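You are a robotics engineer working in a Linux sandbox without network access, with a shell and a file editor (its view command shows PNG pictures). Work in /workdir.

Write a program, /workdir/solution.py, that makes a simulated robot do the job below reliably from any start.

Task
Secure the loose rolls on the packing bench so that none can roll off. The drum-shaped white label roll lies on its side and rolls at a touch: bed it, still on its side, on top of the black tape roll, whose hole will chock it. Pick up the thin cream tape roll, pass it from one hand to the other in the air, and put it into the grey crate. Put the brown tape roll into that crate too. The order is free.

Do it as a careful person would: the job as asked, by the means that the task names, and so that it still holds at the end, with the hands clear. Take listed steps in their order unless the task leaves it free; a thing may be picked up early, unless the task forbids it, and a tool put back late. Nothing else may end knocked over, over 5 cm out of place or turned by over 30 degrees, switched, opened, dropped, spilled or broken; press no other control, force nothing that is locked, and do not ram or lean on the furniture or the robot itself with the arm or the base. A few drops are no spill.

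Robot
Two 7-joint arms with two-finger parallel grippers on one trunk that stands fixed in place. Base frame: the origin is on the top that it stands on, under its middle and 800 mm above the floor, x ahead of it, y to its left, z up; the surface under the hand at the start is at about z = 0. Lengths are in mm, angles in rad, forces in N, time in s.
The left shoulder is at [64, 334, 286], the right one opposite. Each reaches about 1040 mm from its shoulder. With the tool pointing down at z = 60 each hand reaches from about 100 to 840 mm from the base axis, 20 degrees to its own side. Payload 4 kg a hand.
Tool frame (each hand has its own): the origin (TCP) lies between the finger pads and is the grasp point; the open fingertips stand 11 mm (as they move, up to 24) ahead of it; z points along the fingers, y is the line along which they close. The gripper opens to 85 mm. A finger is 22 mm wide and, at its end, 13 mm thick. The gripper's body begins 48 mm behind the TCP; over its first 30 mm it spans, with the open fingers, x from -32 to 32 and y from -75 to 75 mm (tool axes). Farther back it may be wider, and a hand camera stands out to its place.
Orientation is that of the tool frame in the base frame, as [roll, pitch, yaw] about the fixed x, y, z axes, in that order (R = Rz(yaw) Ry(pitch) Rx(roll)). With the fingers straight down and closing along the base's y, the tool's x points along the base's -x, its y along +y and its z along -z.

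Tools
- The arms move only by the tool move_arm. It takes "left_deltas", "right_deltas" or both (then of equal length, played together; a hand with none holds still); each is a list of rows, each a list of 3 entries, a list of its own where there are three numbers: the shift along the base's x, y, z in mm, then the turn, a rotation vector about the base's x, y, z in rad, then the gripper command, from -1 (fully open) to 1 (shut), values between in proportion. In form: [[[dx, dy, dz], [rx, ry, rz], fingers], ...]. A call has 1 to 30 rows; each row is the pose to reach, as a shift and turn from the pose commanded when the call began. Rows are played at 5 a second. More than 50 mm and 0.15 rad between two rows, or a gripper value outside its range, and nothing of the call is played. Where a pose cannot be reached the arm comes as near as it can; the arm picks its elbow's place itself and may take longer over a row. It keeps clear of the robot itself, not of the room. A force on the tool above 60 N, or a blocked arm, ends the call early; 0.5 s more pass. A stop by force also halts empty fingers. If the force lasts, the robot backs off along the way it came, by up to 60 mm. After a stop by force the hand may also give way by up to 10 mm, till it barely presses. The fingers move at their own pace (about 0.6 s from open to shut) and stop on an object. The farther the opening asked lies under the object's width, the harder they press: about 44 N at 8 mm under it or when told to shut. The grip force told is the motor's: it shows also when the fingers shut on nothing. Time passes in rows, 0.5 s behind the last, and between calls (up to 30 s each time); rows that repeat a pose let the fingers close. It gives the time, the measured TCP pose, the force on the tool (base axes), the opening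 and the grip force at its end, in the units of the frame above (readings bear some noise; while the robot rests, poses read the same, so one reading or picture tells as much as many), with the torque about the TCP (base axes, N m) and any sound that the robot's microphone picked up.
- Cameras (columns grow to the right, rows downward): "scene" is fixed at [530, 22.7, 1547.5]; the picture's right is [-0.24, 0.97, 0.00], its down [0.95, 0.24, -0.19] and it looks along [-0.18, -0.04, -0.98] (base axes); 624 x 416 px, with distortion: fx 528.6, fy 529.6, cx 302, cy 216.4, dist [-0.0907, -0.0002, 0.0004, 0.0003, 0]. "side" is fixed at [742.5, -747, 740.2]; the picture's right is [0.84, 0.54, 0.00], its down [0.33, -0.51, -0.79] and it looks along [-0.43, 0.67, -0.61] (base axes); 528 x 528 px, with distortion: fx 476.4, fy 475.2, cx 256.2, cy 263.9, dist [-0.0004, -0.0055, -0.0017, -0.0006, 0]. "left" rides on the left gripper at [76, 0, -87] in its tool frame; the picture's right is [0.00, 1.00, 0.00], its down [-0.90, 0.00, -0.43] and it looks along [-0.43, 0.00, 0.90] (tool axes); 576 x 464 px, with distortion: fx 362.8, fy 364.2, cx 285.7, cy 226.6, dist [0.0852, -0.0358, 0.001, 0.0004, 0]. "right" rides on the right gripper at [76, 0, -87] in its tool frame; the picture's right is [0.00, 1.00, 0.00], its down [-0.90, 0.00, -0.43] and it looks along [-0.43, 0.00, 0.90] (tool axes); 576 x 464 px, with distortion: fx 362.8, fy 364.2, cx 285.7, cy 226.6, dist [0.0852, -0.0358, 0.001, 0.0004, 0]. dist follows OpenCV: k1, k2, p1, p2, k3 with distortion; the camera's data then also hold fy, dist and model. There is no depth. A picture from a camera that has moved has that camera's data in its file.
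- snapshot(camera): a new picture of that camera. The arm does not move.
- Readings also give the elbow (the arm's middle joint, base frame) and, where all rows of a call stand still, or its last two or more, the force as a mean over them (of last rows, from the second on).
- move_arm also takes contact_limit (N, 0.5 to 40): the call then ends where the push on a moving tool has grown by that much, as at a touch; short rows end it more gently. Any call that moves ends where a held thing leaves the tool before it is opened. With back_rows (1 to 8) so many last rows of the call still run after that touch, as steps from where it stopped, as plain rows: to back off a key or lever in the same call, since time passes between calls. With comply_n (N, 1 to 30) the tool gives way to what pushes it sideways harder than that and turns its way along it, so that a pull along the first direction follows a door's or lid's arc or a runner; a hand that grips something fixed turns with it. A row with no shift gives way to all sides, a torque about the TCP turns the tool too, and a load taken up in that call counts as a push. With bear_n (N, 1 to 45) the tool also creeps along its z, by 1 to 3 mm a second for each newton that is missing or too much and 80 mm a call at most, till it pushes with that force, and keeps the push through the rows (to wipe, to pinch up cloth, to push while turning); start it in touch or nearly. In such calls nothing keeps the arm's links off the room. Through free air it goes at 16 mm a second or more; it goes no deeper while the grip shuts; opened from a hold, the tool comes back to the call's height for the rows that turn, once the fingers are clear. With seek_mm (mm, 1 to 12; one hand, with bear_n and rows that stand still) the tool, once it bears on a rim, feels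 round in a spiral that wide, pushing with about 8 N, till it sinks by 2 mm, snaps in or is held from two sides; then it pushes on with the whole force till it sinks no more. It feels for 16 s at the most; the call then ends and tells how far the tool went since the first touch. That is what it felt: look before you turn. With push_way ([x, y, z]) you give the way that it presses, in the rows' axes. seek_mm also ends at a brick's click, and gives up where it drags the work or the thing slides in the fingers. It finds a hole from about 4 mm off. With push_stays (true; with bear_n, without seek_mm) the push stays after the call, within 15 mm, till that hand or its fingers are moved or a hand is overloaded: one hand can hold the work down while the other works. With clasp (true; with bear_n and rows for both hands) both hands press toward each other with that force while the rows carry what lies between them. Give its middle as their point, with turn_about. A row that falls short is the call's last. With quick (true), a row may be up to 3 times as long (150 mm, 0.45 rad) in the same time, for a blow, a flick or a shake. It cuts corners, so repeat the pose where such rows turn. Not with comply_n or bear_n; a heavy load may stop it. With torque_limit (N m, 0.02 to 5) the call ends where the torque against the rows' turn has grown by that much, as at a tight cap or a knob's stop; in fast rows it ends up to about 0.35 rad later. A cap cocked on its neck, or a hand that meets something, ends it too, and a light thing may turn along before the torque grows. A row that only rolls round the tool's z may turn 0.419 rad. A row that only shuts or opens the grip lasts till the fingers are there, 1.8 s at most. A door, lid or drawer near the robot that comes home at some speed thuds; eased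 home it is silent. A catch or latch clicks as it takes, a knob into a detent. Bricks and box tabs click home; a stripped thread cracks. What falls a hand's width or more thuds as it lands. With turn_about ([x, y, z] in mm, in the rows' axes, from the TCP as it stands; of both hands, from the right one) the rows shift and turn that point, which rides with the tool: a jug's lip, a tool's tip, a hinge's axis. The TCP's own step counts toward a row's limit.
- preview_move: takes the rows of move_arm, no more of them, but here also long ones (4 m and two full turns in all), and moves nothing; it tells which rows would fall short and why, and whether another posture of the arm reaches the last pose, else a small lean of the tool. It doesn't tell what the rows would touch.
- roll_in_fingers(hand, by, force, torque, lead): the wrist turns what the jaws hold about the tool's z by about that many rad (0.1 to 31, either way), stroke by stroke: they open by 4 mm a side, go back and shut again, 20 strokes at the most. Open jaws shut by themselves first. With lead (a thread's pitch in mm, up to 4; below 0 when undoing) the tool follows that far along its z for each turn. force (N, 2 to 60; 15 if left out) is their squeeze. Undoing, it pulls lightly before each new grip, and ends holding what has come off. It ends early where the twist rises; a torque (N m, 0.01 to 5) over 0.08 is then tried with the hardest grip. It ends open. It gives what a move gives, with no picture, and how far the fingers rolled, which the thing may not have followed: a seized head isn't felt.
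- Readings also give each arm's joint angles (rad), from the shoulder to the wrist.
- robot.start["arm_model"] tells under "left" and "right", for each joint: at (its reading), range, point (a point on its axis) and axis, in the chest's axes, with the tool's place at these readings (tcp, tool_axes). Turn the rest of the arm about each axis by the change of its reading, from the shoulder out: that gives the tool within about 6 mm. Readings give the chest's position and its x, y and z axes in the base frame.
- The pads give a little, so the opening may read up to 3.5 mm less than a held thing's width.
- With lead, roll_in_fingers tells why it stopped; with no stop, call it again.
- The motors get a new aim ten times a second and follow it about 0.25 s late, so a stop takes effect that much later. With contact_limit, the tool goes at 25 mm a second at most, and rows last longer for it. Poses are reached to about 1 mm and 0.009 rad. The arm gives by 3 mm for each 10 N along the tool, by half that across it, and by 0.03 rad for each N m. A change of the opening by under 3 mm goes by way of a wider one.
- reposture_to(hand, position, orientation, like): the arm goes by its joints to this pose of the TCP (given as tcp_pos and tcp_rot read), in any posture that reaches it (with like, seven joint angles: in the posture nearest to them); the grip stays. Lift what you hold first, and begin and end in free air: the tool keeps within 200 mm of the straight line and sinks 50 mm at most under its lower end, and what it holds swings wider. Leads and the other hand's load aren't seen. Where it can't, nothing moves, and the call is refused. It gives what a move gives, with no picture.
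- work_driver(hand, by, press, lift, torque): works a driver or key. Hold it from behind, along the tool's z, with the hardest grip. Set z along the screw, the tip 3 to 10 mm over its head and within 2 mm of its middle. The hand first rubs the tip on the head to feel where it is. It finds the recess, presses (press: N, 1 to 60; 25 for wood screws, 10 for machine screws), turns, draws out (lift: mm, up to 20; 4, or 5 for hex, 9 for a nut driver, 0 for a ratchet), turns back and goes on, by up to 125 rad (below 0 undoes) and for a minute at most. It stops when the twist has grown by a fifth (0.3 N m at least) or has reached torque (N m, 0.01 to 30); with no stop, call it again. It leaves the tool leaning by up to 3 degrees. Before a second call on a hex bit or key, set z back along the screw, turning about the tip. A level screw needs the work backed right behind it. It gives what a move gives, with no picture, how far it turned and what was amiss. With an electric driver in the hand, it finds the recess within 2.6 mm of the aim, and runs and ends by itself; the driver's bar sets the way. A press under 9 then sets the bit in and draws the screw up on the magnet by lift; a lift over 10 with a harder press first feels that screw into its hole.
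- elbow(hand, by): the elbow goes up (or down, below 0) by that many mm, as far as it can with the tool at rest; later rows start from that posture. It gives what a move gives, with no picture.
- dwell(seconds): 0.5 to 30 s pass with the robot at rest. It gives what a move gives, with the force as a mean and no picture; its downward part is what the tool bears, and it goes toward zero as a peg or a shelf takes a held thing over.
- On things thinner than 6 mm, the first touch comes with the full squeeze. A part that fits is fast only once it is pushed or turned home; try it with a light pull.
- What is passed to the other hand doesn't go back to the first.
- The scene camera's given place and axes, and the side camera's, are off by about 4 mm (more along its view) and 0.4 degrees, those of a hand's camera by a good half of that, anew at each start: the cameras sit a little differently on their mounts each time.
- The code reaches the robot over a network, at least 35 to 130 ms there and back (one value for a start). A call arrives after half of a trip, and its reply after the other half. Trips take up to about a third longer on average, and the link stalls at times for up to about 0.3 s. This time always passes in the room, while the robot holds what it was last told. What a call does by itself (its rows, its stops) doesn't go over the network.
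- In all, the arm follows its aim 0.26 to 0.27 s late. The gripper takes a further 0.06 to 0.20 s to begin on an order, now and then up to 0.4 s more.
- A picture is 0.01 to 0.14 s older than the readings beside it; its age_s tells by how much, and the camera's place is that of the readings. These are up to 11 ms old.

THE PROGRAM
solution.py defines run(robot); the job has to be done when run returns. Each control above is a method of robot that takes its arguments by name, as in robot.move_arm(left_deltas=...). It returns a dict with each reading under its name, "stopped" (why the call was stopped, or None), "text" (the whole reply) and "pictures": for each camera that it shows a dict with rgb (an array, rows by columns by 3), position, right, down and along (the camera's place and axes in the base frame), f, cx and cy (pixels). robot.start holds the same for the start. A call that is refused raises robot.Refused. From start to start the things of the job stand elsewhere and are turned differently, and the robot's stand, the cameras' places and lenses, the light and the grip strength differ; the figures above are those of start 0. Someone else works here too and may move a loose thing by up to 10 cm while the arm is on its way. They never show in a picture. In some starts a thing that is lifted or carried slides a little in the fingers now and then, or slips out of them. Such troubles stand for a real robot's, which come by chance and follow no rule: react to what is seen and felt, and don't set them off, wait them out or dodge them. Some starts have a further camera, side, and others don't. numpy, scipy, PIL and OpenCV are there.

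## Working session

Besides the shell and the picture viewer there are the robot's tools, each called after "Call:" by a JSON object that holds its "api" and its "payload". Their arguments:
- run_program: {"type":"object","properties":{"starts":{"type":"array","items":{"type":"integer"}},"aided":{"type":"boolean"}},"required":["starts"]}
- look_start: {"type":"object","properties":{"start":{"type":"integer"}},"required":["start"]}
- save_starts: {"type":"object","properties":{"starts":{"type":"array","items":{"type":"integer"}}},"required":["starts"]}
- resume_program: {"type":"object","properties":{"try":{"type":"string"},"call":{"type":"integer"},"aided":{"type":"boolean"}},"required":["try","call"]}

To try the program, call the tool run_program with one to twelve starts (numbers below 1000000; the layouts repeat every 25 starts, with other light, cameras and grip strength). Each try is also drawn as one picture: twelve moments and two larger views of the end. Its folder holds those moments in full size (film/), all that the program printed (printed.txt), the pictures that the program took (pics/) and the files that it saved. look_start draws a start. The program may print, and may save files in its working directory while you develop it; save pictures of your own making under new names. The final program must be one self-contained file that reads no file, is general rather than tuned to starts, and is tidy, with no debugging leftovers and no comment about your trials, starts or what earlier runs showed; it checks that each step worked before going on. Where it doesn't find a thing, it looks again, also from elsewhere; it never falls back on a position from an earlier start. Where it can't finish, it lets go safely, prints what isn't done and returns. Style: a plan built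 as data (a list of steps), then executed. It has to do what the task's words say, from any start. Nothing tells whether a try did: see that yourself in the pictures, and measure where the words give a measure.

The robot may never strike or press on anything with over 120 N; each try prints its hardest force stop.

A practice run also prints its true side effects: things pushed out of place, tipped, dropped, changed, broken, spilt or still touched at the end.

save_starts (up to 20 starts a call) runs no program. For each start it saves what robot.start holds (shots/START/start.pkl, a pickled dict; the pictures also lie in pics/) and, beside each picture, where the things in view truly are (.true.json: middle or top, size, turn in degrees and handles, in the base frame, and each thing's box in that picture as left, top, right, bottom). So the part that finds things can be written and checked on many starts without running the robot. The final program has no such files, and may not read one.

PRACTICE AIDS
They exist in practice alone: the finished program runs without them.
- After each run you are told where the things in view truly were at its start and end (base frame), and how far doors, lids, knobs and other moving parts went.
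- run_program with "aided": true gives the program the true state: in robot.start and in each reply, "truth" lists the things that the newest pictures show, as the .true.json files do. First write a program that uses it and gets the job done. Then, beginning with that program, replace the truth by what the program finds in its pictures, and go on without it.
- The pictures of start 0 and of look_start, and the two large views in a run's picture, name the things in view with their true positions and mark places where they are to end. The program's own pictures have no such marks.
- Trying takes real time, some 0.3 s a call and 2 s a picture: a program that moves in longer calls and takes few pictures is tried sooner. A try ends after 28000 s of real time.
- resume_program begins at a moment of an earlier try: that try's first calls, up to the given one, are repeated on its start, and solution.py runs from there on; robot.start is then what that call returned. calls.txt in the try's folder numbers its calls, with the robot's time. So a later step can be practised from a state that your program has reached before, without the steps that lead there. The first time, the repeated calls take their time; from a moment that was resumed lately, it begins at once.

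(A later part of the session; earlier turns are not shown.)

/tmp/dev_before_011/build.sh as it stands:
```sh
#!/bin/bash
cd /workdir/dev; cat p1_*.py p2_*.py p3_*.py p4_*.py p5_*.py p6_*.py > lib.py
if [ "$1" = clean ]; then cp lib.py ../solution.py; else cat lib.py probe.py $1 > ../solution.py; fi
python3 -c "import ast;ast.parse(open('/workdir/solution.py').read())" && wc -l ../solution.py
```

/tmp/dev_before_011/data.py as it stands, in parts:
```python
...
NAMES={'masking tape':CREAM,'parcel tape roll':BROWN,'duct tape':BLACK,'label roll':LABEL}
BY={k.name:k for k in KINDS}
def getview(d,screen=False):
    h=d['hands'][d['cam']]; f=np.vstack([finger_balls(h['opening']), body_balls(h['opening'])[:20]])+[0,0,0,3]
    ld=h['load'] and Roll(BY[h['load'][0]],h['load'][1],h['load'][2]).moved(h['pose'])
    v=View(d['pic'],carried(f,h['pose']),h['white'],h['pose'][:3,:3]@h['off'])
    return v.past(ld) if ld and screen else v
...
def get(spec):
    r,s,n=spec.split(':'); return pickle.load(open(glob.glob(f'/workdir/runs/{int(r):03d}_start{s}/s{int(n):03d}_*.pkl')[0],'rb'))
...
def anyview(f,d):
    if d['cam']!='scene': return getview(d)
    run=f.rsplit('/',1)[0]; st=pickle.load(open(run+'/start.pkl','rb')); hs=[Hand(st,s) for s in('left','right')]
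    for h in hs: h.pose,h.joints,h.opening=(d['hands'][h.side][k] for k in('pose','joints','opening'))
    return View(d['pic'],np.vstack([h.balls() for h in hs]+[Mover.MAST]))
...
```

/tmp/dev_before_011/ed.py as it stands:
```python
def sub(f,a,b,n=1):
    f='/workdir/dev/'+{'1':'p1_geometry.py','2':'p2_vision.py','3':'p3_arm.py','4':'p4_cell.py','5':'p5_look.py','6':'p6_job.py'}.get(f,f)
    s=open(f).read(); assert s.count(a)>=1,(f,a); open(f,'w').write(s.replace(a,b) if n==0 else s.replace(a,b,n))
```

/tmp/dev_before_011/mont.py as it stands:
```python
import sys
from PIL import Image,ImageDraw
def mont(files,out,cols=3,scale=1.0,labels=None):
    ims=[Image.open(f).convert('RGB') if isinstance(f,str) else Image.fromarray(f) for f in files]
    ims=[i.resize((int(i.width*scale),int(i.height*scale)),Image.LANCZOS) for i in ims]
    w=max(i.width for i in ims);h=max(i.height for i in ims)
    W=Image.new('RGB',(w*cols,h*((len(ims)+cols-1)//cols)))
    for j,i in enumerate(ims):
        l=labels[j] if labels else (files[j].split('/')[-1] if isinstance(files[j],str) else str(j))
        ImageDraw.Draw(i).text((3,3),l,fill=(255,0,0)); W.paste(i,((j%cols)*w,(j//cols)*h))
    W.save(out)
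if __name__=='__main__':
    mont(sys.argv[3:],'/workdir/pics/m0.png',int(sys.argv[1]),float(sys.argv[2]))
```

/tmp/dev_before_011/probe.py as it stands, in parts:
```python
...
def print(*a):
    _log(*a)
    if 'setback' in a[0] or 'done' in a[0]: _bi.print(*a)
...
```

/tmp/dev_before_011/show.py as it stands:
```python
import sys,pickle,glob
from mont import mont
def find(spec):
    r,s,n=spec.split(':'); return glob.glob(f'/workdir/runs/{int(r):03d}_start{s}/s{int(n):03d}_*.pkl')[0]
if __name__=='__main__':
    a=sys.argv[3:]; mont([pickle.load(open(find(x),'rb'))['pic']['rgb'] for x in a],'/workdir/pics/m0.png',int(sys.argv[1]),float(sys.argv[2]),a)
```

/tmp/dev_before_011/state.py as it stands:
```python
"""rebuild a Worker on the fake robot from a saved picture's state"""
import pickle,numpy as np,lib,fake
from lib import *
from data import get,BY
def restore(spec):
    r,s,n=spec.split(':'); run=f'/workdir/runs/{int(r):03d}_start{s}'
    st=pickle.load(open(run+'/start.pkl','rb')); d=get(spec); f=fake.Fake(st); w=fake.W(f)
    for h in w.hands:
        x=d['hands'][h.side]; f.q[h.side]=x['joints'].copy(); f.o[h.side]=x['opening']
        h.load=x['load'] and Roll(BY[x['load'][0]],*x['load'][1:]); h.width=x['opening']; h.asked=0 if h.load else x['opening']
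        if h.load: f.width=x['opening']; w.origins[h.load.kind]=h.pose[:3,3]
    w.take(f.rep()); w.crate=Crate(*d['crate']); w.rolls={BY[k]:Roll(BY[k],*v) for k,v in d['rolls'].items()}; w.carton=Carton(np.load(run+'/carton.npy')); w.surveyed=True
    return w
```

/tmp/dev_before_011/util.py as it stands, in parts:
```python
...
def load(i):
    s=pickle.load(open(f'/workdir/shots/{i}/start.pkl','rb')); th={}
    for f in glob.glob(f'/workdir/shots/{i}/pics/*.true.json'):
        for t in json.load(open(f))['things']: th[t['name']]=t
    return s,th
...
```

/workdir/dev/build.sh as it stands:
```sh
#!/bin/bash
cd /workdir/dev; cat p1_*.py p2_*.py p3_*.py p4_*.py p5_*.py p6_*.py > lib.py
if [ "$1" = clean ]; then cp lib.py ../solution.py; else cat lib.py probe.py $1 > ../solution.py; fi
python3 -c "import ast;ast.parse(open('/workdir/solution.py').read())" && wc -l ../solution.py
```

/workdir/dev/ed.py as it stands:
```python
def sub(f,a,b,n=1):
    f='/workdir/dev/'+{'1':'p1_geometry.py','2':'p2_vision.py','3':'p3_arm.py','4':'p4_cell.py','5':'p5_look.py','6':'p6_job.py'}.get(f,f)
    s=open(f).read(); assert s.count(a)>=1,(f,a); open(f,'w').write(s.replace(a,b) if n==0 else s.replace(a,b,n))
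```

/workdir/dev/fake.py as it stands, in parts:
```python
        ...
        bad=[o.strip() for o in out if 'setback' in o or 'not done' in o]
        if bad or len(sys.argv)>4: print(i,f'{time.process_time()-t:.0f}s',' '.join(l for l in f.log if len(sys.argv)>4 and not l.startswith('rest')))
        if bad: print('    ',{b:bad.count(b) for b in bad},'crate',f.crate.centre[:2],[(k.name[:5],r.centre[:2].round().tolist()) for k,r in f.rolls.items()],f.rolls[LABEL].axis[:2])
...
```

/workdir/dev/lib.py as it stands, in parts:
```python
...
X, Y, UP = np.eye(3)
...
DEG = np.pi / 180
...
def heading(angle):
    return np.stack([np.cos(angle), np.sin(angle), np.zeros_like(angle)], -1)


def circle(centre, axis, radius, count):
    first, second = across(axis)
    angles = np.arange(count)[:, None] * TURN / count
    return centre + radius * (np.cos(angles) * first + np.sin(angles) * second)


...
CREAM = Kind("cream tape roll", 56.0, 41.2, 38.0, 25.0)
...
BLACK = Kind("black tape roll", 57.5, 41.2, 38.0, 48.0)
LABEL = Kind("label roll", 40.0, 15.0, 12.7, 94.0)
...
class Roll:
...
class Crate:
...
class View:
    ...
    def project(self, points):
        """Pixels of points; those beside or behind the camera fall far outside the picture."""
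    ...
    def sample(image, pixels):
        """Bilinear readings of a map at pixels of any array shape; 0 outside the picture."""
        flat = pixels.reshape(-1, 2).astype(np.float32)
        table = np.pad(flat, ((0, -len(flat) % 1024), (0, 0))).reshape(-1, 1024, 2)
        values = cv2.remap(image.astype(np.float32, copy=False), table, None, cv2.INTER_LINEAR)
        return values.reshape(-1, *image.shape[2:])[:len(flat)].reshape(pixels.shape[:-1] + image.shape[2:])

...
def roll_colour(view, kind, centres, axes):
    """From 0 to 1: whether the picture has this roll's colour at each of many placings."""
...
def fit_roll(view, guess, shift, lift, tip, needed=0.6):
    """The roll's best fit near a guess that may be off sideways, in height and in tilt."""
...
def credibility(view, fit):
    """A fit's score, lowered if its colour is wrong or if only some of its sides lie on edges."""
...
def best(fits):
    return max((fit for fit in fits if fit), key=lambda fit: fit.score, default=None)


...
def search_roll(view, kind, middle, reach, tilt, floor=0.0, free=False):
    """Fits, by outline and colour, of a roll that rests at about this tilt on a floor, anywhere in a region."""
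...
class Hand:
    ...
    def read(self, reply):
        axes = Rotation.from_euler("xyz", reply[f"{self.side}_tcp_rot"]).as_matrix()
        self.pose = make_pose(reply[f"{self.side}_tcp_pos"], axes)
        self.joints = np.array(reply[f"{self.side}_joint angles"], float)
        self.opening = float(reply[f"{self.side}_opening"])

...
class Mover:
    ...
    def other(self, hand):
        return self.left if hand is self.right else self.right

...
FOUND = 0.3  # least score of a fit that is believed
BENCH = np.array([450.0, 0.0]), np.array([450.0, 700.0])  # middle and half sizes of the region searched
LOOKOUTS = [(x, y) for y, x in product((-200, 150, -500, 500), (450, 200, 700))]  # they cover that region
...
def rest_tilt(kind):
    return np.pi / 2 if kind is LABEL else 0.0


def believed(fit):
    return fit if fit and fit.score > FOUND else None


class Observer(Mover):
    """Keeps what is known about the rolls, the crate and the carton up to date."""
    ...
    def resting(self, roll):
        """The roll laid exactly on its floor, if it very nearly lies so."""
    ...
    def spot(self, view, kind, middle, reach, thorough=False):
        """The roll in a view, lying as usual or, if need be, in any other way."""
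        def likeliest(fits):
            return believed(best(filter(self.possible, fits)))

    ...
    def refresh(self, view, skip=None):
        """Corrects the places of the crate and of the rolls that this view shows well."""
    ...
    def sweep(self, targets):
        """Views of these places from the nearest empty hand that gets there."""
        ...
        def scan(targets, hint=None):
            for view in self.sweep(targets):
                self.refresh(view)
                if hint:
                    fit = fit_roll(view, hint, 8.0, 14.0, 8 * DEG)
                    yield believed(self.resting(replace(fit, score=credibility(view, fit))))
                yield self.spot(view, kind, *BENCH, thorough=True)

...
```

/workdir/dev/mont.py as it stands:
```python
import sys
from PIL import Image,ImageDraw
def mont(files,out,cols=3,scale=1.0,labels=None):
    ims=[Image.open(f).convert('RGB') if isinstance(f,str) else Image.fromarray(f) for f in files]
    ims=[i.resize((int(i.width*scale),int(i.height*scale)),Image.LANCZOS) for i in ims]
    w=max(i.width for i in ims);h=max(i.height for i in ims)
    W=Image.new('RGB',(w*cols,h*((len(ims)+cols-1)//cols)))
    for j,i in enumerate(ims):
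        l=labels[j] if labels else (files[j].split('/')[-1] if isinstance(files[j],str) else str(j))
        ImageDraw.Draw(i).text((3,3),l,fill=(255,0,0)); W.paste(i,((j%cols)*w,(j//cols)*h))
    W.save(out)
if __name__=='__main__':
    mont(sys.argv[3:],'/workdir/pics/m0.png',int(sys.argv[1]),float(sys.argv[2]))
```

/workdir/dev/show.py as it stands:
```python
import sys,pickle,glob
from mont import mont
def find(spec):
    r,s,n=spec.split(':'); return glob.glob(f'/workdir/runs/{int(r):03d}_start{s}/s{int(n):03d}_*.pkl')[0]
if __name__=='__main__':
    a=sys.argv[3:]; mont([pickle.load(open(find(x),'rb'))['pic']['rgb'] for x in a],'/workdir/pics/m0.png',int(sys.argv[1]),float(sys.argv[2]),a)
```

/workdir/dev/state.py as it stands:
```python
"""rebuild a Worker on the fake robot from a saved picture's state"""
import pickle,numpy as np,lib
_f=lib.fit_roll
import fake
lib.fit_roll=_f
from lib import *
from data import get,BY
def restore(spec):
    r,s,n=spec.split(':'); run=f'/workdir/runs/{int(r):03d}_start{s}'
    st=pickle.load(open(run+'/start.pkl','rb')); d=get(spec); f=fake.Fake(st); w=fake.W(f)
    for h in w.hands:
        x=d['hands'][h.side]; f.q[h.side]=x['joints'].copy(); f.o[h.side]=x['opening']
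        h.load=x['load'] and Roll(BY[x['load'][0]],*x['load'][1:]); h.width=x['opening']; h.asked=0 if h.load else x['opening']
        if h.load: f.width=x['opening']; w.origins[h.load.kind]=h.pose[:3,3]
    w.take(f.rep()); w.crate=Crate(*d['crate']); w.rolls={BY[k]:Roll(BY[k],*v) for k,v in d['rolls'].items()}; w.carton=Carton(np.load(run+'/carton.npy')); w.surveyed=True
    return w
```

```bash
cd /workdir/dev && cat > e2.py <<'EOF'
from ed import sub
sub('5','''        """Whether a fit lies neither in the bench, nor in the crate's wall, nor in another roll."""
        balls = roll.balls()
        solids = [other for kind, other in self.rolls.items() if kind is not roll.kind] + [self.crate]
''','''        """Whether a fit lies neither in the bench, nor in the crate's wall, nor in another roll that is seen."""
        balls = roll.balls()
        solids = [self.crate] + [other for other in self.rolls.values() if other.kind is not roll.kind and other.score]
''')
sub('5','''        usual = rest_tilt(kind)
        fit = likeliest(search_roll(view, kind, middle, reach, usual))
        if thorough and kind is not BLACK and not (fit and fit.score > FOUND + 0.1):
            others = [(usual, floor) for floor in (0.0, CREAM.length, BLACK.length, Crate.HEIGHT)]
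            others += product(np.array([20, 45, 70]) * DEG, (0.0, CREAM.length))
            others += [(np.pi / 2 - usual, 0.0)]
            odd = likeliest(chain.from_iterable(search_roll(view, kind, middle, reach, tilt, floor, free=True)
                                                for tilt, floor in others))
            fit = odd if odd and (not fit or odd.score > fit.score + 0.04) else fit
        return fit and self.resting(fit)
''','''        fit = likeliest(search_roll(view, kind, middle, reach, rest_tilt(kind)))
        if thorough and kind is not BLACK and not (fit and fit.score > SURE):
            others = [*product(np.linspace(0, np.pi / 2, 5), (3.0, 33.0)), (0.0, Crate.HEIGHT)]
            odd = likeliest(chain.from_iterable(search_roll(view, kind, middle, reach, tilt, floor, free=True)
                                                for tilt, floor in others))
            fit = odd if odd and odd.score > (fit.score if fit else FOUND) + 0.04 else fit
        return fit and self.resting(fit)
''')
sub('5','FOUND + 0.1','SURE',0)
sub('5','''FOUND = 0.3  # least score of a fit that is believed
''','''FOUND, SURE = 0.3, 0.4  # least score of a fit that is believed, and of one that needs no second search
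''')
sub('5','self.resting(fit or roll)','self.resting(fit or replace(roll, score=0.0))')
sub('5','''            for view in self.sweep(targets):
                self.refresh(view)
                if hint:
                    fit = fit_roll(view, hint, 8.0, 14.0, 8 * DEG)
                    yield believed(self.resting(replace(fit, score=credibility(view, fit))))
                yield self.spot(view, kind, *BENCH, thorough=True)
''','''            for target in targets:
                for view in self.sweep([target]):
                    self.refresh(view)
                    yield best([self.spot(view, kind, *BENCH), self.spot(view, kind, target[:2], 220.0, thorough=True)])
''')
sub('5','def scan(targets, hint=None):','def scan(targets):')
sub('5','''        if distant:
            yield from scan([distant.centre], distant)
        yield from scan(LOOKOUTS)
''','''        yield from scan(([distant.centre] if distant else []) + LOOKOUTS)
''')
EOF
python3 e2.py && ./build.sh && cat > t23.py <<'EOF'
from state import *
from data import *
import time,sys,re
N={v:k for k,v in NAMES.items()}
specs=[]
for log in sorted(glob.glob('/workdir/runs/0*/log.txt')):
    r,s=re.search(r'(\d+)_start(\d+)',log).groups()
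    if int(r)<8: continue
    L=open(log).read().split('\n'); kind=None; n=0
    for l in L:
        m=re.search(r'the (.* roll) slipped',l)
        if m: kind=BY[m.group(1)]; n=0
        m=re.search(r'spot #(\d+) .*',l)
        if m and kind and kind.name[:5] in l and n<3:
            specs.append((f'{r}:{s}:{m.group(1)}',kind)); n+=1
        if 'in_air' in l: kind=None
for spec,kind in specs[int(sys.argv[1])::2]:
    d=get(spec); r,s,n=spec.split(':'); f=glob.glob(f'/workdir/runs/{r}_start{s}/s{int(n):03d}_*.pkl')[0]; v=anyview(f,d)
    tr=[t for t in d['truth'] or [] if t['name']==N[kind]]
    if not tr: continue
    c=np.array(tr[0]['centre'],float)
    if abs(c[2]-(40 if kind is LABEL else kind.length/2))<6 and (kind is LABEL or tr[0]['tilt']%180<3): continue
    w=restore(spec); w.rolls={k:replace(x,score=1.) for k,x in w.rolls.items() if k is not kind}
    if d['cam']!='scene': Observer.refresh(w,v) 
    t=time.process_time(); fit=w.spot(v,kind,c[:2]+[37,-52],220.,True)
    print(spec,d['cam'],kind.name[:5],c,tr[0]['tilt'],f'{time.process_time()-t:.0f}s',fit and (round(fit.score,2),(fit.centre-c).round(),round(fit.tilt/DEG)),flush=True)
EOF
sed -i 's/^def restore(spec):/def restore(spec):\n    fake.W.refit=Observer.refit/' state.py
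(timeout 570 python3 -W ignore t23.py 0 > /tmp/f1.txt 2>&1 & timeout 570 python3 -W ignore t23.py 1 > /tmp/f2.txt 2>&1; wait); sort /tmp/f1.txt /tmp/f2.txt
```

```text
1645 ../solution.py
008:21:44 left cream [474. -15.  54.] 116 56s None
008:21:50 right cream [474. -15.  54.] 116 0s None
008:21:53 right cream [474. -15.  54.] 116 0s None
008:24:118 left label [ 509. -284.   84.] 16 53s (0.51, array([-0., -1., -2.]), 79)
008:24:125 right label [ 509. -284.   84.] 16 25s None
010:17:109 right label [ 438. -134.   84.] 18 42s (0.47, array([-1.,  1., -1.]), 76)
010:20:122 right label [ 367. -112.   84.] 71 34s (0.52, array([ 3.,  2., -1.]), 77)
010:4:86 left brown [549.  19. 204.] 0 37s (0.54, array([ 0., -4., -4.]), 1)
010:4:88 scene brown [549.  19. 204.] 0 27s (0.45, array([-6., -4.,  3.]), 10)
010:4:92 left brown [549.  19. 204.] 0 34s (0.54, array([-0., -2., -3.]), 0)
010:5:109 right label [ 377. -138.   85.] 28 40s (0.55, array([ 0., -1., -4.]), 62)
010:5:111 scene label [ 377. -138.   85.] 28 40s (0.5, array([ -2.,  -4., -11.]), 62)
010:5:115 right label [ 377. -138.   85.] 28 38s (0.56, array([ 0., -0., -4.]), 62)
010:6:85 left brown [471. -58.  53.] 90 8s None
010:6:88 scene brown [471. -58.  53.] 90 26s None
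010:6:92 right brown [471. -58.  53.] 90 30s (0.44, array([2., 2., 0.]), 90)
011:1:108 right label [ 423. -208.   47.] 90 27s None
011:1:111 scene label [ 423. -208.   47.] 90 39s (0.51, array([ 4., -6.,  0.]), 0)
011:1:115 right label [ 423. -208.   47.] 90 30s None
011:20:115 right label [ 427. -132.   88.] 37 48s (0.51, array([ 0.,  1., -1.]), 90)
011:4:86 left brown [544.  21. 204.] 0 34s (0.54, array([-1., -4., -2.]), 0)
011:5:112 right label [ 387. -133.   85.] 37 40s (0.54, array([-0., -1., -4.]), 54)
011:5:115 scene label [ 387. -133.   85.] 37 41s None
011:5:119 right label [ 387. -133.   85.] 37 38s (0.52, array([-0., -1., -4.]), 54)
011:6:107 left brown [ 547. -167.   51.] 37 24s None
011:6:110 scene brown [ 547. -167.   51.] 37 31s (0.37, array([ 2.,  5., -9.]), 35)
```

```bash
cd /workdir/dev && python3 show.py 3 1 11:1:108 11:1:115 11:6:107 8:21:44 8:24:125 10:6:85; cat ../runs/011_start1/log.txt | cut -c1-170 | awk '/INJECT/{f=1} f' | grep -v "^      m\|chose the rest\|chose a look" | head -40
```

```text
      INJECT label late
  setback: the label roll slipped out of the right hand
pick up the label roll
    spot #108 62.5s ('None', 'label roll')
    spot #111 109.0s ('None', 'label roll')
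    spot #115 60.9s ('None', 'label roll')
    spot #119 41.2s ('None', 'label roll')
    spot #123 63.0s ('None', 'label roll')
    spot #129 78.3s label s0.31 c[544.4 186.7  84.4] tilt72.2 yaw180 ERR[121.4 394.7  37.4] T(140,90)
    chose the label roll: left cost 15 0.1s slant 18 x[ 1.  -0.   0.3]
    spot #132 20.8s ('None', 'label roll')
  setback: the label roll is not where it was seen
pick up the label roll
    spot #137 61.1s label s0.31 c[ 422.7 -218.4   47. ] tilt0.0 yaw0 ERR[ -0.3 -10.4   0. ] T(140,90)
    chose the label roll: right cost 58 1.3s slant 42 x[-0.  -0.7  0.7]
    locate #142 0.2s label s0.52 c[ 424.1 -207.7   47. ] tilt0.0 yaw0 ERR[1.1 0.3 0. ] T(140,90)
  setback: the label roll has moved
pick up the label roll
    chose the label roll: right cost 55 0.1s slant 42 x[-0.  -0.7  0.7]
    locate #145 0.2s label s0.51 c[ 424.  -208.1   47. ] tilt0.0 yaw0 ERR[ 1.  -0.1  0. ] T(140,90)
    locate #147 0.2s label s0.51 c[ 423.9 -207.5   47. ] tilt0.0 yaw0 ERR[0.9 0.5 0. ] T(140,90)
    in_air #153 0.3s label s0.51 c[ 424.1 -207.6  125.6] tilt0.5 yaw44 ERR[ 0.1  1.4 -1.4] T(36,90)
    load right label [-18.5  -0.1  18.2] [ 38.5   0.3 -42.4]
bed the label roll on the black tape roll
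    chose the black tape roll: right cost 35 0.1s slant 48 x[ 0.  -0.7 -0.7]
    in_air #156 0.2s label s0.52 c[516.8 -82.  126.6] tilt90.0 yaw90 ERR[-0.2  1.   0.6] T(90,94)
    load right label [-17.5   0.   18.4] [ 38.5   0.3 -42.4]
    locate #156 0.2s black s0.47 c[515.3 -95.7  24. ] tilt0.0 yaw0 ERR[0.3 0.3 0. ] T(110,0)
    in_air #158 0.3s label s0.51 c[515.1 -83.7 106.3] tilt89.9 yaw90 ERR[0.1 1.3 0.3] T(90,94)
    load right label [-17.7  -0.1  18.4] [ 38.5   0.3 -42.4]
    locate #158 0.2s black s0.48 c[515.5 -95.8  24. ] tilt0.0 yaw0 ERR[0.5 0.2 0. ] T(110,0)
    in_air #161 0.3s label s0.46 c[515.6 -83.9  88.5] tilt86.0 yaw91 ERR[0.6 1.1 0.5] T(91,94)
    load right label [-18.6  -0.3  18. ] [ 41.3   0.2 -39.7]
    locate #161 0.2s black s0.43 c[515.3 -95.9  24. ] tilt0.0 yaw0 ERR[0.3 0.1 0. ] T(110,0)
      T 524.5 #162 label roll [515.0, -85.0, 88.0] -> [514.0, -84.0, 85.0] yaw -90.0 tilt 96
    locate #168 0.3s label s0.46 c[515.  -82.5  84.9] tilt82.8 yaw90 ERR[ 1.   1.5 -0.1] T(90,96)
    locate #168 0.2s black s0.54 c[516.5 -95.1  24. ] tilt0.0 yaw0 ERR[1.5 0.9 0. ] T(110,0)
check the result
    spot #174 1.7s ('None', 'label roll')
    locate #180 0.3s label s0.47 c[514.5 -82.7  85.8] tilt82.8 yaw90 ERR[0.5 1.3 0.8] T(90,96)
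```

View /workdir/pics/m0.png

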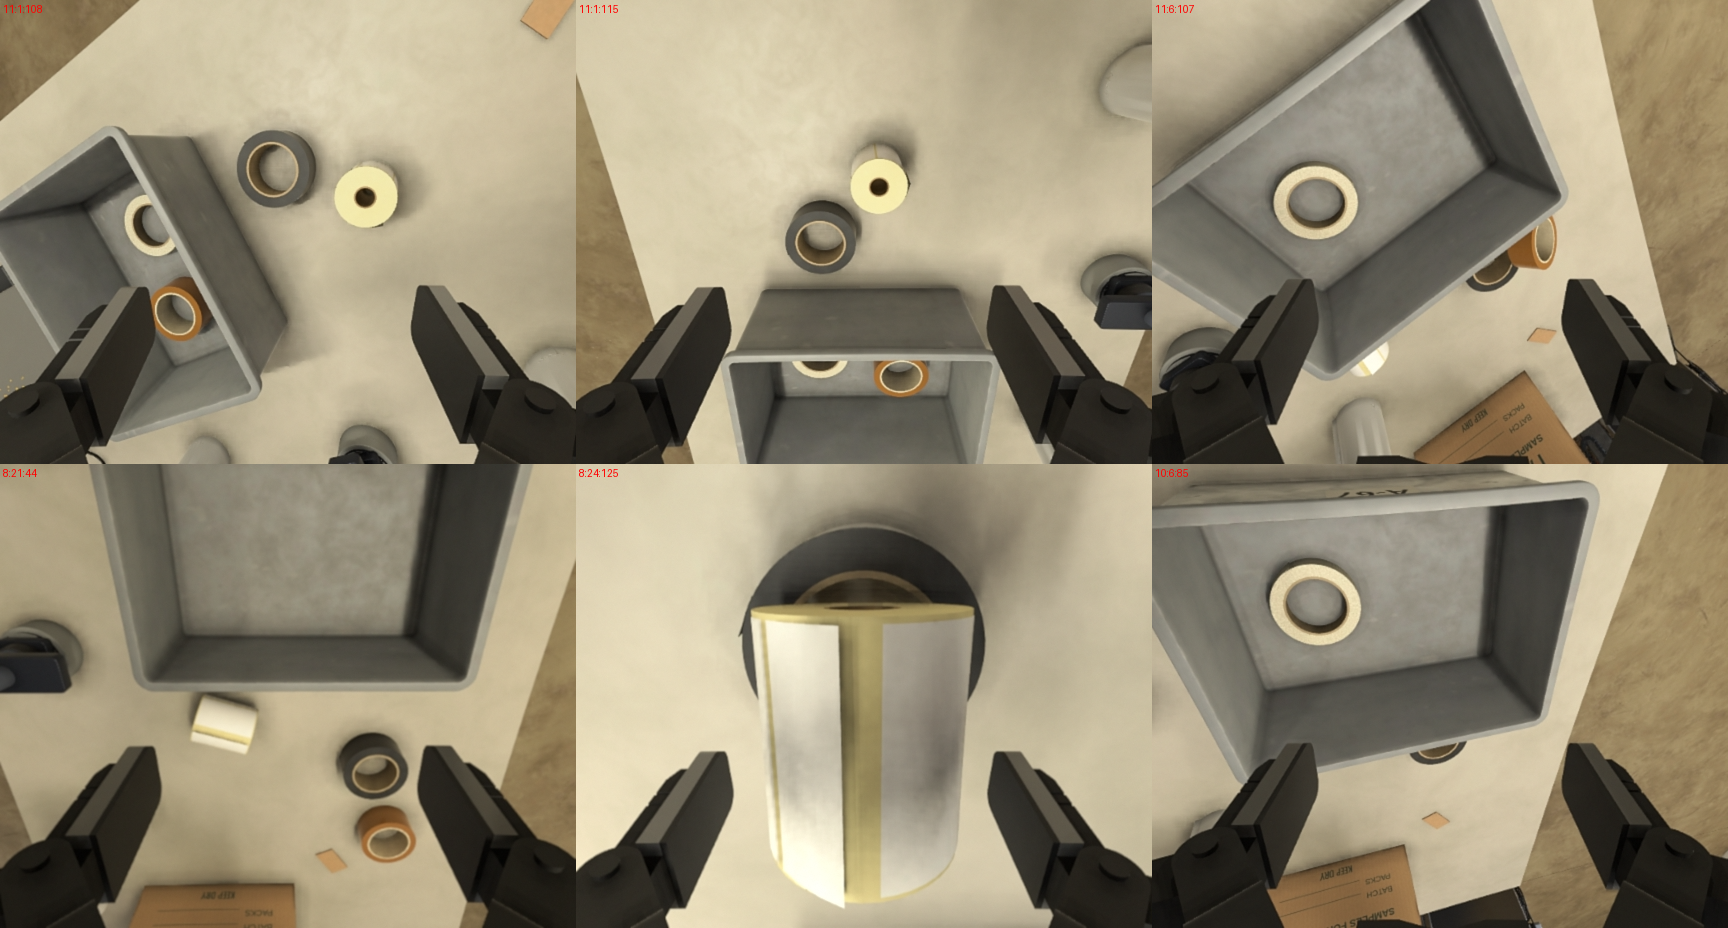

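```bash
cd /workdir/dev && cat > t24.py <<'EOF'
from data import *
for spec in ('11:1:108','11:1:115','11:1:119','11:1:137','11:1:142'):
    d=get(spec); v=getview(d); r=Roll(LABEL,np.array([423,-208,47.]),UP)
    f=fit_roll(v,r,3,3,0); p=v.project(circle(f.centre+47*UP,UP,27,8))
    print(spec,f.centre,f.score,credibility(v,f),roll_colour(v,LABEL,f.centre[None],f.axis[None]),[v.sample(m,p).mean().round(2) for m in(v.red,v.yellow,v.light)],v.sample(v.rgb,p).mean(0),v.white)
    print('   ',[(x.centre.round(),round(x.tilt/DEG),round(x.score,2)) for x in search_roll(v,LABEL,[423,-208],150,0,3.,True) if x.score>.1])
for spec,c in (('8:24:125',[509,-284,84.]),):
    d=get(spec); v=getview(d)
    for yaw in range(0,360,30):
        f=fit_roll(v,Roll(LABEL,np.array(c),np.cos(79*DEG)*UP+np.sin(79*DEG)*heading(yaw*DEG)),3,3,8*DEG)
        if f.score>.25: print(spec,f.centre,f.score,credibility(v,f),roll_colour(v,LABEL,f.centre[None],f.axis[None]))
EOF
python3 -W ignore t24.py
```

```text
11:1:108 [ 422.08 -204.57   41.08] 0.5170288781854153 0.20436875103984015 [0.4] [np.float32(-0.02), np.float32(0.13), np.float32(0.09)] [242.73 233.47 172.95] [227. 214. 180.]
    []
11:1:115 [ 425.43 -203.46   39.6 ] 0.50203581508375 0.29136007125396207 [0.58] [np.float32(-0.02), np.float32(0.13), np.float32(0.1)] [246.55 237.39 175.47] [227. 214. 180.]
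    []
11:1:119 [ 423.94 -203.13   40.37] 0.4893683427939327 0.05579623280719376 [0.11] [np.float32(-0.05), np.float32(0.12), np.float32(0.16)] [254.84 251.66 187.4 ] [227. 214. 180.]
    []
11:1:137 [ 423.89 -209.65   47.83] 0.4729746180386001 0.30030134702383215 [0.63] [np.float32(-0.04), np.float32(0.12), np.float32(0.2)] [222.81 222.76 169.32] [211. 201. 175.]
    [(array([ 424., -211.,   46.]), 1, 0.3), (array([ 424., -210.,   46.]), 1, 0.3), (array([ 422., -225.,   28.]), 2, 0.28), (array([ 422., -222.,   38.]), 3, 0.26), (array([ 419., -223.,   28.]), 3, 0.26)]
11:1:142 [ 424.11 -207.75   45.1 ] 0.5186297706973654 0.5186297706973654 [1.] [np.float32(-0.03), np.float32(0.15), np.float32(0.15)] [254.76 248.71 180.33] [227. 214. 180.]
    [(array([ 424., -208.,   45.]), 1, 0.53), (array([ 424., -208.,   44.]), 1, 0.53)]
8:24:125 [ 504.56 -279.4    95.15] 0.2665816375882435 0.038957607244659034 [0.95]
8:24:125 [ 508.68 -282.56   81.19] 0.3667871374604112 0.2908144412289406 [1.]
8:24:125 [ 508.6  -282.21   80.98] 0.37156729087973267 0.29892593737495315 [1.]
8:24:125 [ 508.61 -282.25   80.99] 0.37004154093526104 0.29693428193395976 [1.]
8:24:125 [ 508.78 -283.61   81.63] 0.3449292959178716 0.29116811096826806 [1.]
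8:24:125 [ 515.42 -292.15   78.41] 0.2609332753126081 -0.03253940114170777 [1.]
8:24:125 [ 512.96 -290.34   70.64] 0.2544470830023645 -0.021361757243926794 [0.96]
8:24:125 [ 508.37 -283.6    80.39] 0.42529126371693604 0.3048818107193987 [1.]
8:24:125 [ 508.39 -283.64   80.51] 0.42598295455019386 0.30845449550729276 [1.]
8:24:125 [ 508.84 -283.91   81.76] 0.36069216698653034 0.30154430164376045 [1.]
```

```bash
cd /workdir/dev && cat t11.py; python3 -c "
from ed import sub
sub('2','(yellow > 0.13)','(yellow > 0.07)')" && ./build.sh && timeout 550 python3 -W ignore t11.py 2>&1 | tail -30
```

```text
from data import *
import collections
cv2.setNumThreads(1)
R=pickle.load(open('feat.pkl','rb')); by=collections.defaultdict(list); out=collections.defaultdict(list)
for r in R: by[r['f']].append(r)
for f,rs in by.items():
    v=anyview(f,pickle.load(open(f,'rb')))
    for r in rs:
        if r['pos']!='held': out[r['kind'],r['pos']].append(credibility(v,Roll(BY[r['kind']],*r['fit'],r['edge'])))
for k in sorted(out): print(k,len(out[k]),np.sort(out[k])[::-1][:8] if k[1][0]=='N' else np.percentile(out[k],[2,5,10,20,50]))
1645 ../solution.py
('black tape roll', 'NEGfree') 156 [0.4  0.38 0.38 0.35 0.34 0.34 0.32 0.31]
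('black tape roll', 'bench') 80 [0.07 0.2  0.39 0.43 0.46]
('brown tape roll', 'NEGfree') 7 [ 0.12  0.1   0.09  0.08  0.04  0.01 -0.06]
('brown tape roll', 'bench') 129 [0.14 0.33 0.38 0.4  0.45]
('brown tape roll', 'crate') 28 [0.44 0.45 0.46 0.48 0.53]
('cream tape roll', 'NEG') 3 [0.23 0.21 0.2 ]
('cream tape roll', 'NEGfree') 208 [0.23 0.21 0.21 0.21 0.21 0.2  0.18 0.14]
('cream tape roll', 'bench') 140 [0.35 0.45 0.46 0.48 0.5 ]
('cream tape roll', 'crate') 29 [0.5  0.5  0.51 0.52 0.55]
('label roll', 'NEG') 78 [0.08 0.08 0.07 0.06 0.05 0.04 0.04 0.04]
('label roll', 'NEGfree') 226 [0.39 0.34 0.31 0.3  0.28 0.28 0.22 0.21]
('label roll', 'bed') 24 [0.23 0.26 0.29 0.39 0.5 ]
('label roll', 'bench') 114 [0.03 0.2  0.32 0.38 0.44]
```

```bash
cd /workdir/dev && cat > t25.py <<'EOF'
from data import *
R=pickle.load(open('feat.pkl','rb')); out=[]
for r in R:
    if r['kind']=='label roll' and r['pos']=='NEGfree' and r['edge']>.27:
        d=pickle.load(open(r['f'],'rb')); v=anyview(r['f'],d); f=Roll(LABEL,*r['fit'],r['edge']); c=credibility(v,f)
        if c>.27: print(r['f'][14:],round(c,2),f.centre,round(f.tilt/DEG),[(t['name'][:5],t['centre']) for t in d['truth'] if np.linalg.norm(np.subtract(t['centre'],f.centre))<150])
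EOF
python3 -W ignore t25.py
```

```text
008_start1/s017_left.pkl 0.28 [ 455.85 -207.26   80.91] 49 [('duct ', [514.0, -98.0, 24.0]), ('maski', [460.0, -287.0, 13.0])]
008_start1/s017_left.pkl 0.28 [ 455.81 -207.32   80.86] 49 [('duct ', [514.0, -98.0, 24.0]), ('maski', [460.0, -287.0, 13.0])]
008_start13/s083_left.pkl 0.39 [340.26 134.83  42.48] 1 [('maski', [329.0, 114.0, 17.0]), ('weigh', [408.0, 131.0, 90.0])]
008_start19/s021_right.pkl 0.34 [ 445.78 -350.44   32.59] 1 [('maski', [460.0, -328.0, 13.0]), ('cardb', [480.0, -487.0, 2.0])]
008_start24/s060_left.pkl 0.31 [466.42 180.82  42.16] 3 [('maski', [477.0, 161.0, 17.0]), ('weigh', [400.0, 160.0, 90.0])]
008_start24/s060_left.pkl 0.3 [466.23 179.93  41.86] 4 [('maski', [477.0, 161.0, 17.0]), ('weigh', [400.0, 160.0, 90.0])]
```

```bash
cd /workdir/runs && for s in 6 9; do grep -B32 -A22 "askew" 011_start$s/log.txt | cut -c1-150; echo =====; done
```

```text
      m #171 t381.9 move l [ 343 -154   73] o85.3 F[-0.5  0.1  0. ] q[ 1.1  0.8 -0.3  1.7  1.2  0.8 -0.5]  
      m #172 t384.7 move l [ 365 -158   37] o85.3 F[ 0.1 -0.9 -0.2] q[ 1.1  0.9 -0.3  1.7  1.2  0.7 -0.5]  
      m #173 t386.4 move l [ 365 -158   38] o79.6 F[ 0.9 -0.4  2.6] q[ 1.1  0.9 -0.3  1.7  1.2  0.7 -0.5]  
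      m #174 t387.9 move l [ 360 -158   56] o79.6 F[-0.2  0.5 -2.4] q[ 1.1  0.8 -0.3  1.7  1.2  0.7 -0.5]  
      m #175 t389.3 move l [ 346 -157  116] o79.6 F[-0.3 -0.1 -3.3] q[ 1.   0.7 -0.4  1.7  1.1  0.8 -0.3]  
    in_air #176 0.2s label s0.46 c[ 345.9 -158.2  116.5] tilt89.4 yaw80 ERR[-0.1 -0.2 -0.5] T(80,162)
    load left label [ 0.8 -0.1 -0.4] [-57.3  -0.1  -0.4]
bed the label roll on the black tape roll
      m #178 t393.5 move l [ 347 -158  291] o79.6 F[ 0.   0.1 -3.4] q[ 0.9  0.5 -0.6  1.4  0.8  1.2  0. ]  
      m #179 t395.1 move l [ 463 -156  290] o79.6 F[-0.5  0.1 -4.6] q[ 0.6  0.8 -0.7  1.   0.5  1.4  0.7]  
      m #180 t397.0 move l [ 466 -153  127] o79.6 F[ 0.  -0.1 -2.8] q[ 0.6  1.  -0.6  1.   0.5  1.3  0.7]  
    chose the black tape roll: left cost 2 0.2s slant 1 x[-0.3 -1.   0. ]
    in_air #181 0.2s label s0.47 c[ 464.9 -153.5  126.6] tilt89.9 yaw75 ERR[-0.1  0.5 -1.4] T(75,169)
    load left label [0.5 0.8 0.5] [-57.3  -0.   -0.5]
    locate #181 0.1s black s0.54 c[ 460.7 -166.6   24. ] tilt0.0 yaw0 ERR[-1.3  0.4  0. ] T(147,0)
      m #182 t398.7 move l [ 464 -155  107] o79.6 F[ 0.2 -0.4 -3.1] q[ 0.6  1.  -0.6  1.   0.6  1.2  0.6]  
    in_air #183 0.2s label s0.47 c[ 462.6 -154.9  106.5] tilt89.8 yaw75 ERR[-0.4  0.1 -1.5] T(75,169)
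    load left label [0.1 0.9 0.6] [-57.3  -0.1  -0.4]
    locate #183 0.1s black s0.51 c[ 461.1 -166.6   24. ] tilt0.0 yaw0 ERR[-0.9  0.4  0. ] T(147,0)
      m #184 t400.0 move l [ 465 -155   98] o79.6 F[ 0.3  1.  -3. ] q[ 0.6  1.  -0.6  1.   0.6  1.2  0.7]  
      m #185 t401.5 move l [ 464 -156   86] o79.6 F[-0.6 -0.2 -2.4] q[ 0.6  1.  -0.6  1.   0.6  1.2  0.6] stopped in row 5 (left hand): the force on t
    in_air #186 0.3s label s0.44 c[ 463.9 -155.9   86.9] tilt89.9 yaw75 ERR[-0.1  0.1 -1.1] T(75,169)
    load left label [ 0.4  0.5 -0.4] [-57.3  -0.1  -0.7]
    locate #186 0.2s black s0.47 c[ 461.3 -166.9   24. ] tilt0.0 yaw0 ERR[-0.7  0.1  0. ] T(147,0)
      T 403.1 #187 label roll [464.0, -156.0, 88.0] -> [466.0, -155.0, 84.0] yaw -108.0 tilt 163
      m #187 t403.1 move l [ 466 -155   87] o85.3 F[-1.  -0.3  0. ] q[ 0.6  1.  -0.6  1.   0.6  1.2  0.7]  
      m #188 t404.5 move l [ 466 -154  111] o85.3 F[-0.3 -0.6  0.8] q[ 0.6  1.  -0.6  1.   0.5  1.3  0.7]  
      m #189 t405.7 move l [ 465 -154  146] o85.3 F[-0.1  0.9  0.6] q[ 0.6  1.  -0.6  1.   0.5  1.3  0.7]  
      m #191 t407.8 move l [ 448 -182  237] o85.3 F[-0.4  0.2  0.2] q[ 0.7  1.  -0.7  0.7  0.5  1.6  1. ]  
    chose a lookout: left cost 1 0.1s slant 0 x[-0.5 -0.9  0. ]
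    locate #193 0.2s label s0.44 c[ 467.2 -153.    81.2] tilt77.4 yaw72 ERR[ 1.2  2.  -2.8] T(72,163)
    locate #193 0.2s black s0.47 c[ 462.2 -167.5   24. ] tilt0.0 yaw0 ERR[0.2 0.5 0. ] T(147,0)
  setback: the label roll lies askew on the black roll
pick up the label roll
      m #194 t411.4 move l [ 450 -181  330] o85.3 F[ 0.  -0.2 -0.3] q[ 0.7  0.8 -0.7  0.7  0.5  1.5  1. ]  
      m #195 t418.9 repo l [410 400 484] o85.3 F[-0.1 -1.2 -0.4] q[-0.1  0.1  0.1  1.1 -0.   1.9 -1.4]  
    chose the rest pose: left cost 0 0.1s slant 0 x[0. 1. 0.]
      m #197 t422.7 move r [ 467 -160  184] o85.1 F[ 0.2 -0.2  0.1] q[ 0.5  0.4  0.2  1.8 -0.1  0.9 -2.1]  
    chose the label roll: right cost 16 0.1s slant 3 x[-0.3 -1.  -0. ]
    locate #198 0.2s label s0.50 c[ 465.9 -155.5   83.8] tilt80.2 yaw72 ERR[-0.1 -0.5 -0.2] T(72,163)
      m #199 t424.5 move r [ 464 -154  122] o85.1 F[-0.3 -0.2  0. ] q[ 0.5  0.5  0.2  1.8 -0.1  0.8 -2.2]  
    locate #200 0.2s label s0.49 c[ 465.8 -155.    83.9] tilt80.4 yaw72 ERR[-0.2 -0.  -0.1] T(72,163)
      m #201 t425.9 move r [ 466 -155  123] o85.1 F[-0.4  0.4  0.2] q[ 0.5  0.5  0.2  1.8 -0.1  0.8 -2.2]  
      m #202 t428.7 move r [ 466 -155   81] o85.1 F[0.2 1.3 0. ] q[ 0.5  0.6  0.2  1.8 -0.1  0.7 -2.2]  
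      m #203 t430.4 move r [ 466 -155   81] o79.2 F[ 0.4 -1.  -0.6] q[ 0.5  0.6  0.2  1.8 -0.1  0.7 -2.2]  
      m #204 t431.9 move r [ 466 -155  101] o79.2 F[ 0.  -0.1 -3.2] q[ 0.5  0.6  0.2  1.8 -0.1  0.8 -2.2]  
      m #205 t434.0 move r [ 466 -154  159] o79.2 F[ 0.7  0.8 -3.5] q[ 0.6  0.5  0.2  1.7 -0.1  0.9 -2.2]  
    in_air #206 0.2s label s0.51 c[ 466.4 -153.7  161.7] tilt80.2 yaw72 ERR[ 0.4  0.3 -0.3] T(72,162)
    load right label [-0.3  0.2 -3.1] [-56.4  -0.3 -10.3]
bed the label roll on the black tape roll
      m #208 t438.0 move r [ 466 -157  127] o79.2 F[ 0.8 -0.3 -3.1] q[ 0.7  0.6  0.3  1.7  0.   0.9 -2.3]  
    chose the black tape roll: right cost 7 0.1s slant 11 x[-0.3 -0.9  0.2]
    in_air #209 0.3s label s0.51 c[ 465.7 -156.1  129.7] tilt89.9 yaw75 ERR[-0.3 -0.1 -0.3] T(75,169)
    load right label [ 0.   0.2 -2.6] [-56.4  -0.3 -10.3]
    locate #209 0.2s black s0.66 c[ 460.8 -168.3   24. ] tilt0.0 yaw0 ERR[-0.2 -0.3  0. ] T(147,0)
=====
    in_air #121 0.2s label s0.47 c[ 549.4 -154.3  126.6] tilt89.8 yaw30 ERR[ 0.4 -0.3 -0.4] T(30,175)
    load right label [ 0.7  1.1 -0.3] [57.3  0.1  0.3]
    locate #121 0.2s black s0.53 c[ 559.  -150.7   24. ] tilt0.0 yaw0 ERR[ 1.  -0.7  0. ] T(89,0)
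      m #122 t251.4 move r [ 548 -158  105] o79.6 F[-0.2  0.7 -3.6] q[ 0.5  0.7  0.2  1.5 -0.2  0.9  0.3]  
    in_air #123 0.3s label s0.48 c[ 549.3 -157.9  105.7] tilt89.9 yaw30 ERR[ 0.3 -0.9 -0.3] T(30,175)
    load right label [ 0.9  0.8 -0.6] [57.3  0.1  0.3]
    locate #123 0.2s black s0.52 c[ 559.  -150.9   24. ] tilt0.0 yaw0 ERR[ 1.  -0.9  0. ] T(89,0)
      m #124 t252.8 move r [ 548 -156   98] o79.6 F[-0.3 -0.2 -3.5] q[ 0.5  0.7  0.2  1.6 -0.2  0.9  0.3]  
      m #125 t254.4 move r [ 547 -156   87] o79.6 F[ 0.6 -0.6 -1.9] q[ 0.5  0.7  0.2  1.6 -0.2  0.9  0.3] stopped in row 5 (right hand): the force on 
    in_air #126 0.3s label s0.45 c[ 548.5 -157.    88. ] tilt89.8 yaw30 ERR[ 0.5 -1.   0. ] T(30,175)
    load right label [ 0.9  1.2 -0.9] [57.3  0.1  0.8]
    locate #126 0.2s black s0.52 c[ 559.  -150.9   24. ] tilt0.0 yaw0 ERR[ 1.  -0.9  0. ] T(89,0)
      m #127 t256.2 move r [ 547 -155   87] o85.3 F[-0.1 -0.1 -0.2] q[ 0.5  0.7  0.2  1.6 -0.2  0.9  0.3]  
      m #128 t257.6 move r [ 547 -157  112] o85.3 F[0.7 0.2 1.1] q[ 0.5  0.7  0.2  1.6 -0.2  0.9  0.3]  
      m #129 t258.6 move r [ 547 -158  147] o85.3 F[-1.2 -0.2  0. ] q[ 0.5  0.6  0.2  1.5 -0.2  1.   0.3]  
      m #131 t260.0 move r [ 573 -141  241] o85.3 F[ 0.1  0.3 -0.1] q[ 0.5  0.6  0.2  1.2 -0.1  1.3  0.3]  
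    chose a lookout: right cost 0 0.1s slant 0 x[0.9 0.5 0. ]
    locate #133 0.3s label s0.48 c[ 550.  -155.7   84.9] tilt84.7 yaw29 ERR[ 1.  -0.7 -1.1] T(29,174)
    locate #133 0.2s black s0.60 c[ 560.4 -149.9   24. ] tilt0.0 yaw0 ERR[1.4 0.1 0. ] T(89,0)
check the result
      m #134 t264.2 move r [ 573 -140  329] o85.3 F[-0.1  0.4 -0.7] q[ 0.5  0.6  0.2  1.  -0.1  1.6  0.3]  
      m #135 t269.7 repo r [ 410 -400  485] o85.3 F[ 0.8  1.  -0.5] q[-0.2  0.1  0.   1.1 -0.   1.9 -1.4]  
    chose the rest pose: right cost 0 0.7s slant 0 x[ 0. -1.  0.]
      m #137 t272.3 move l [436 288 446] o85.3 F[0.3 0.1 0.4] q[ 0.3 -0.1  0.3  1.6 -0.1  1.3 -1.6]  
    chose a lookout: left cost 11 1.0s slant 20 x[ 0.   1.  -0.1]
      m #141 t276.7 move l [410 400 484] o85.3 F[ 0.4 -0.7 -1.4] q[ 0.1  0.1  0.4  1.2 -0.1  1.9 -1.3]  
    chose the rest pose: left cost 0 0.1s slant 0 x[0. 1. 0.]
      m #143 t279.3 move r [ 552 -197  231] o85.3 F[-0.6 -0.3  0.3] q[ 0.2  0.5 -0.1  1.4  0.1  1.2 -1.9]  
    chose a lookout: right cost 0 0.1s slant 0 x[-0. -1.  0.]
    spot #145 2.0s ('None', 'label roll')
    locate #145 2.2s label s0.36 c[ 551.6 -147.9   75.7] tilt88.7 yaw25 ERR[  2.6   7.1 -10.3] T(29,174)
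    locate #145 0.2s black s0.43 c[ 559.7 -150.8   24. ] tilt0.0 yaw0 ERR[ 0.7 -0.8  0. ] T(89,0)
  setback: the label roll lies askew on the black roll
pick up the label roll
      m #147 t289.8 move r [ 550 -147  175] o85.3 F[0.8 0.  0.2] q[ 0.   0.7 -0.6  1.4  0.4  1.1 -0.2]  
    chose the label roll: right cost 25 0.4s slant 1 x[0.9 0.4 0. ]
    locate #148 0.2s label s0.49 c[ 549.6 -155.7   85.2] tilt84.9 yaw29 ERR[ 0.6 -0.7 -0.8] T(29,174)
  setback: the label roll has moved
pick up the label roll
      m #150 t292.0 move r [ 557 -150  187] o85.3 F[-0.2  0.8 -0.1] q[ 0.1  0.8 -0.6  1.3  0.4  1.3 -0.1]  
    chose the label roll: right cost 3 0.1s slant 5 x[ 0.9  0.5 -0.1]
    locate #151 0.3s label s0.49 c[ 549.4 -155.7   84.5] tilt85.0 yaw29 ERR[ 0.4 -0.7 -1.5] T(29,174)
      m #152 t293.8 move r [ 554 -155  123] o85.3 F[-0.1 -0.4  0.9] q[ 0.1  0.8 -0.5  1.4  0.4  1.2 -0.2]  
    locate #153 0.3s label s0.41 c[ 549.5 -156.    84.9] tilt85.0 yaw29 ERR[ 0.5 -1.  -1.1] T(29,174)
      m #154 t295.1 move r [ 553 -155  125] o85.3 F[ 0.1 -0.8 -0.1] q[ 0.1  0.8 -0.6  1.4  0.4  1.2 -0.2]  
      m #155 t298.0 move r [ 548 -156   81] o85.3 F[ 0.5 -0.6 -0.2] q[ 0.1  0.9 -0.5  1.4  0.5  1.1 -0.2]  
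      m #156 t299.5 move r [ 548 -156   81] o79.7 F[-0.7 -0.1  0.1] q[ 0.1  0.9 -0.5  1.4  0.5  1.1 -0.2]  
      m #157 t301.0 move r [ 548 -155  103] o79.4 F[-0.6  0.4 -3.7] q[ 0.   0.8 -0.6  1.4  0.5  1.1 -0.2]  
      m #158 t302.2 move r [ 546 -157  161] o79.4 F[ 0.6 -0.1 -3.5] q[ 0.   0.8 -0.6  1.4  0.4  1.2 -0.2]  
    in_air #159 0.3s label s0.48 c[ 548.3 -156.4  164.8] tilt84.7 yaw29 ERR[ 0.3 -0.4 -0.2] T(29,174)
    load right label [ 1.7  0.8 -4.2] [57.3 -0.2  0.3]
bed the label roll on the black tape roll
      m #161 t307.1 move r [ 548 -157  124] o79.4 F[-0.3  0.1 -3.5] q[ 0.   0.7 -0.6  1.5  0.4  1.  -0.2]  
    chose the black tape roll: right cost 1 0.1s slant 0 x[0.9 0.5 0. ]
    in_air #162 0.3s label s0.49 c[ 549.1 -157.6  128.1] tilt89.9 yaw30 ERR[ 0.1 -0.6  0.1] T(30,176)
=====
```

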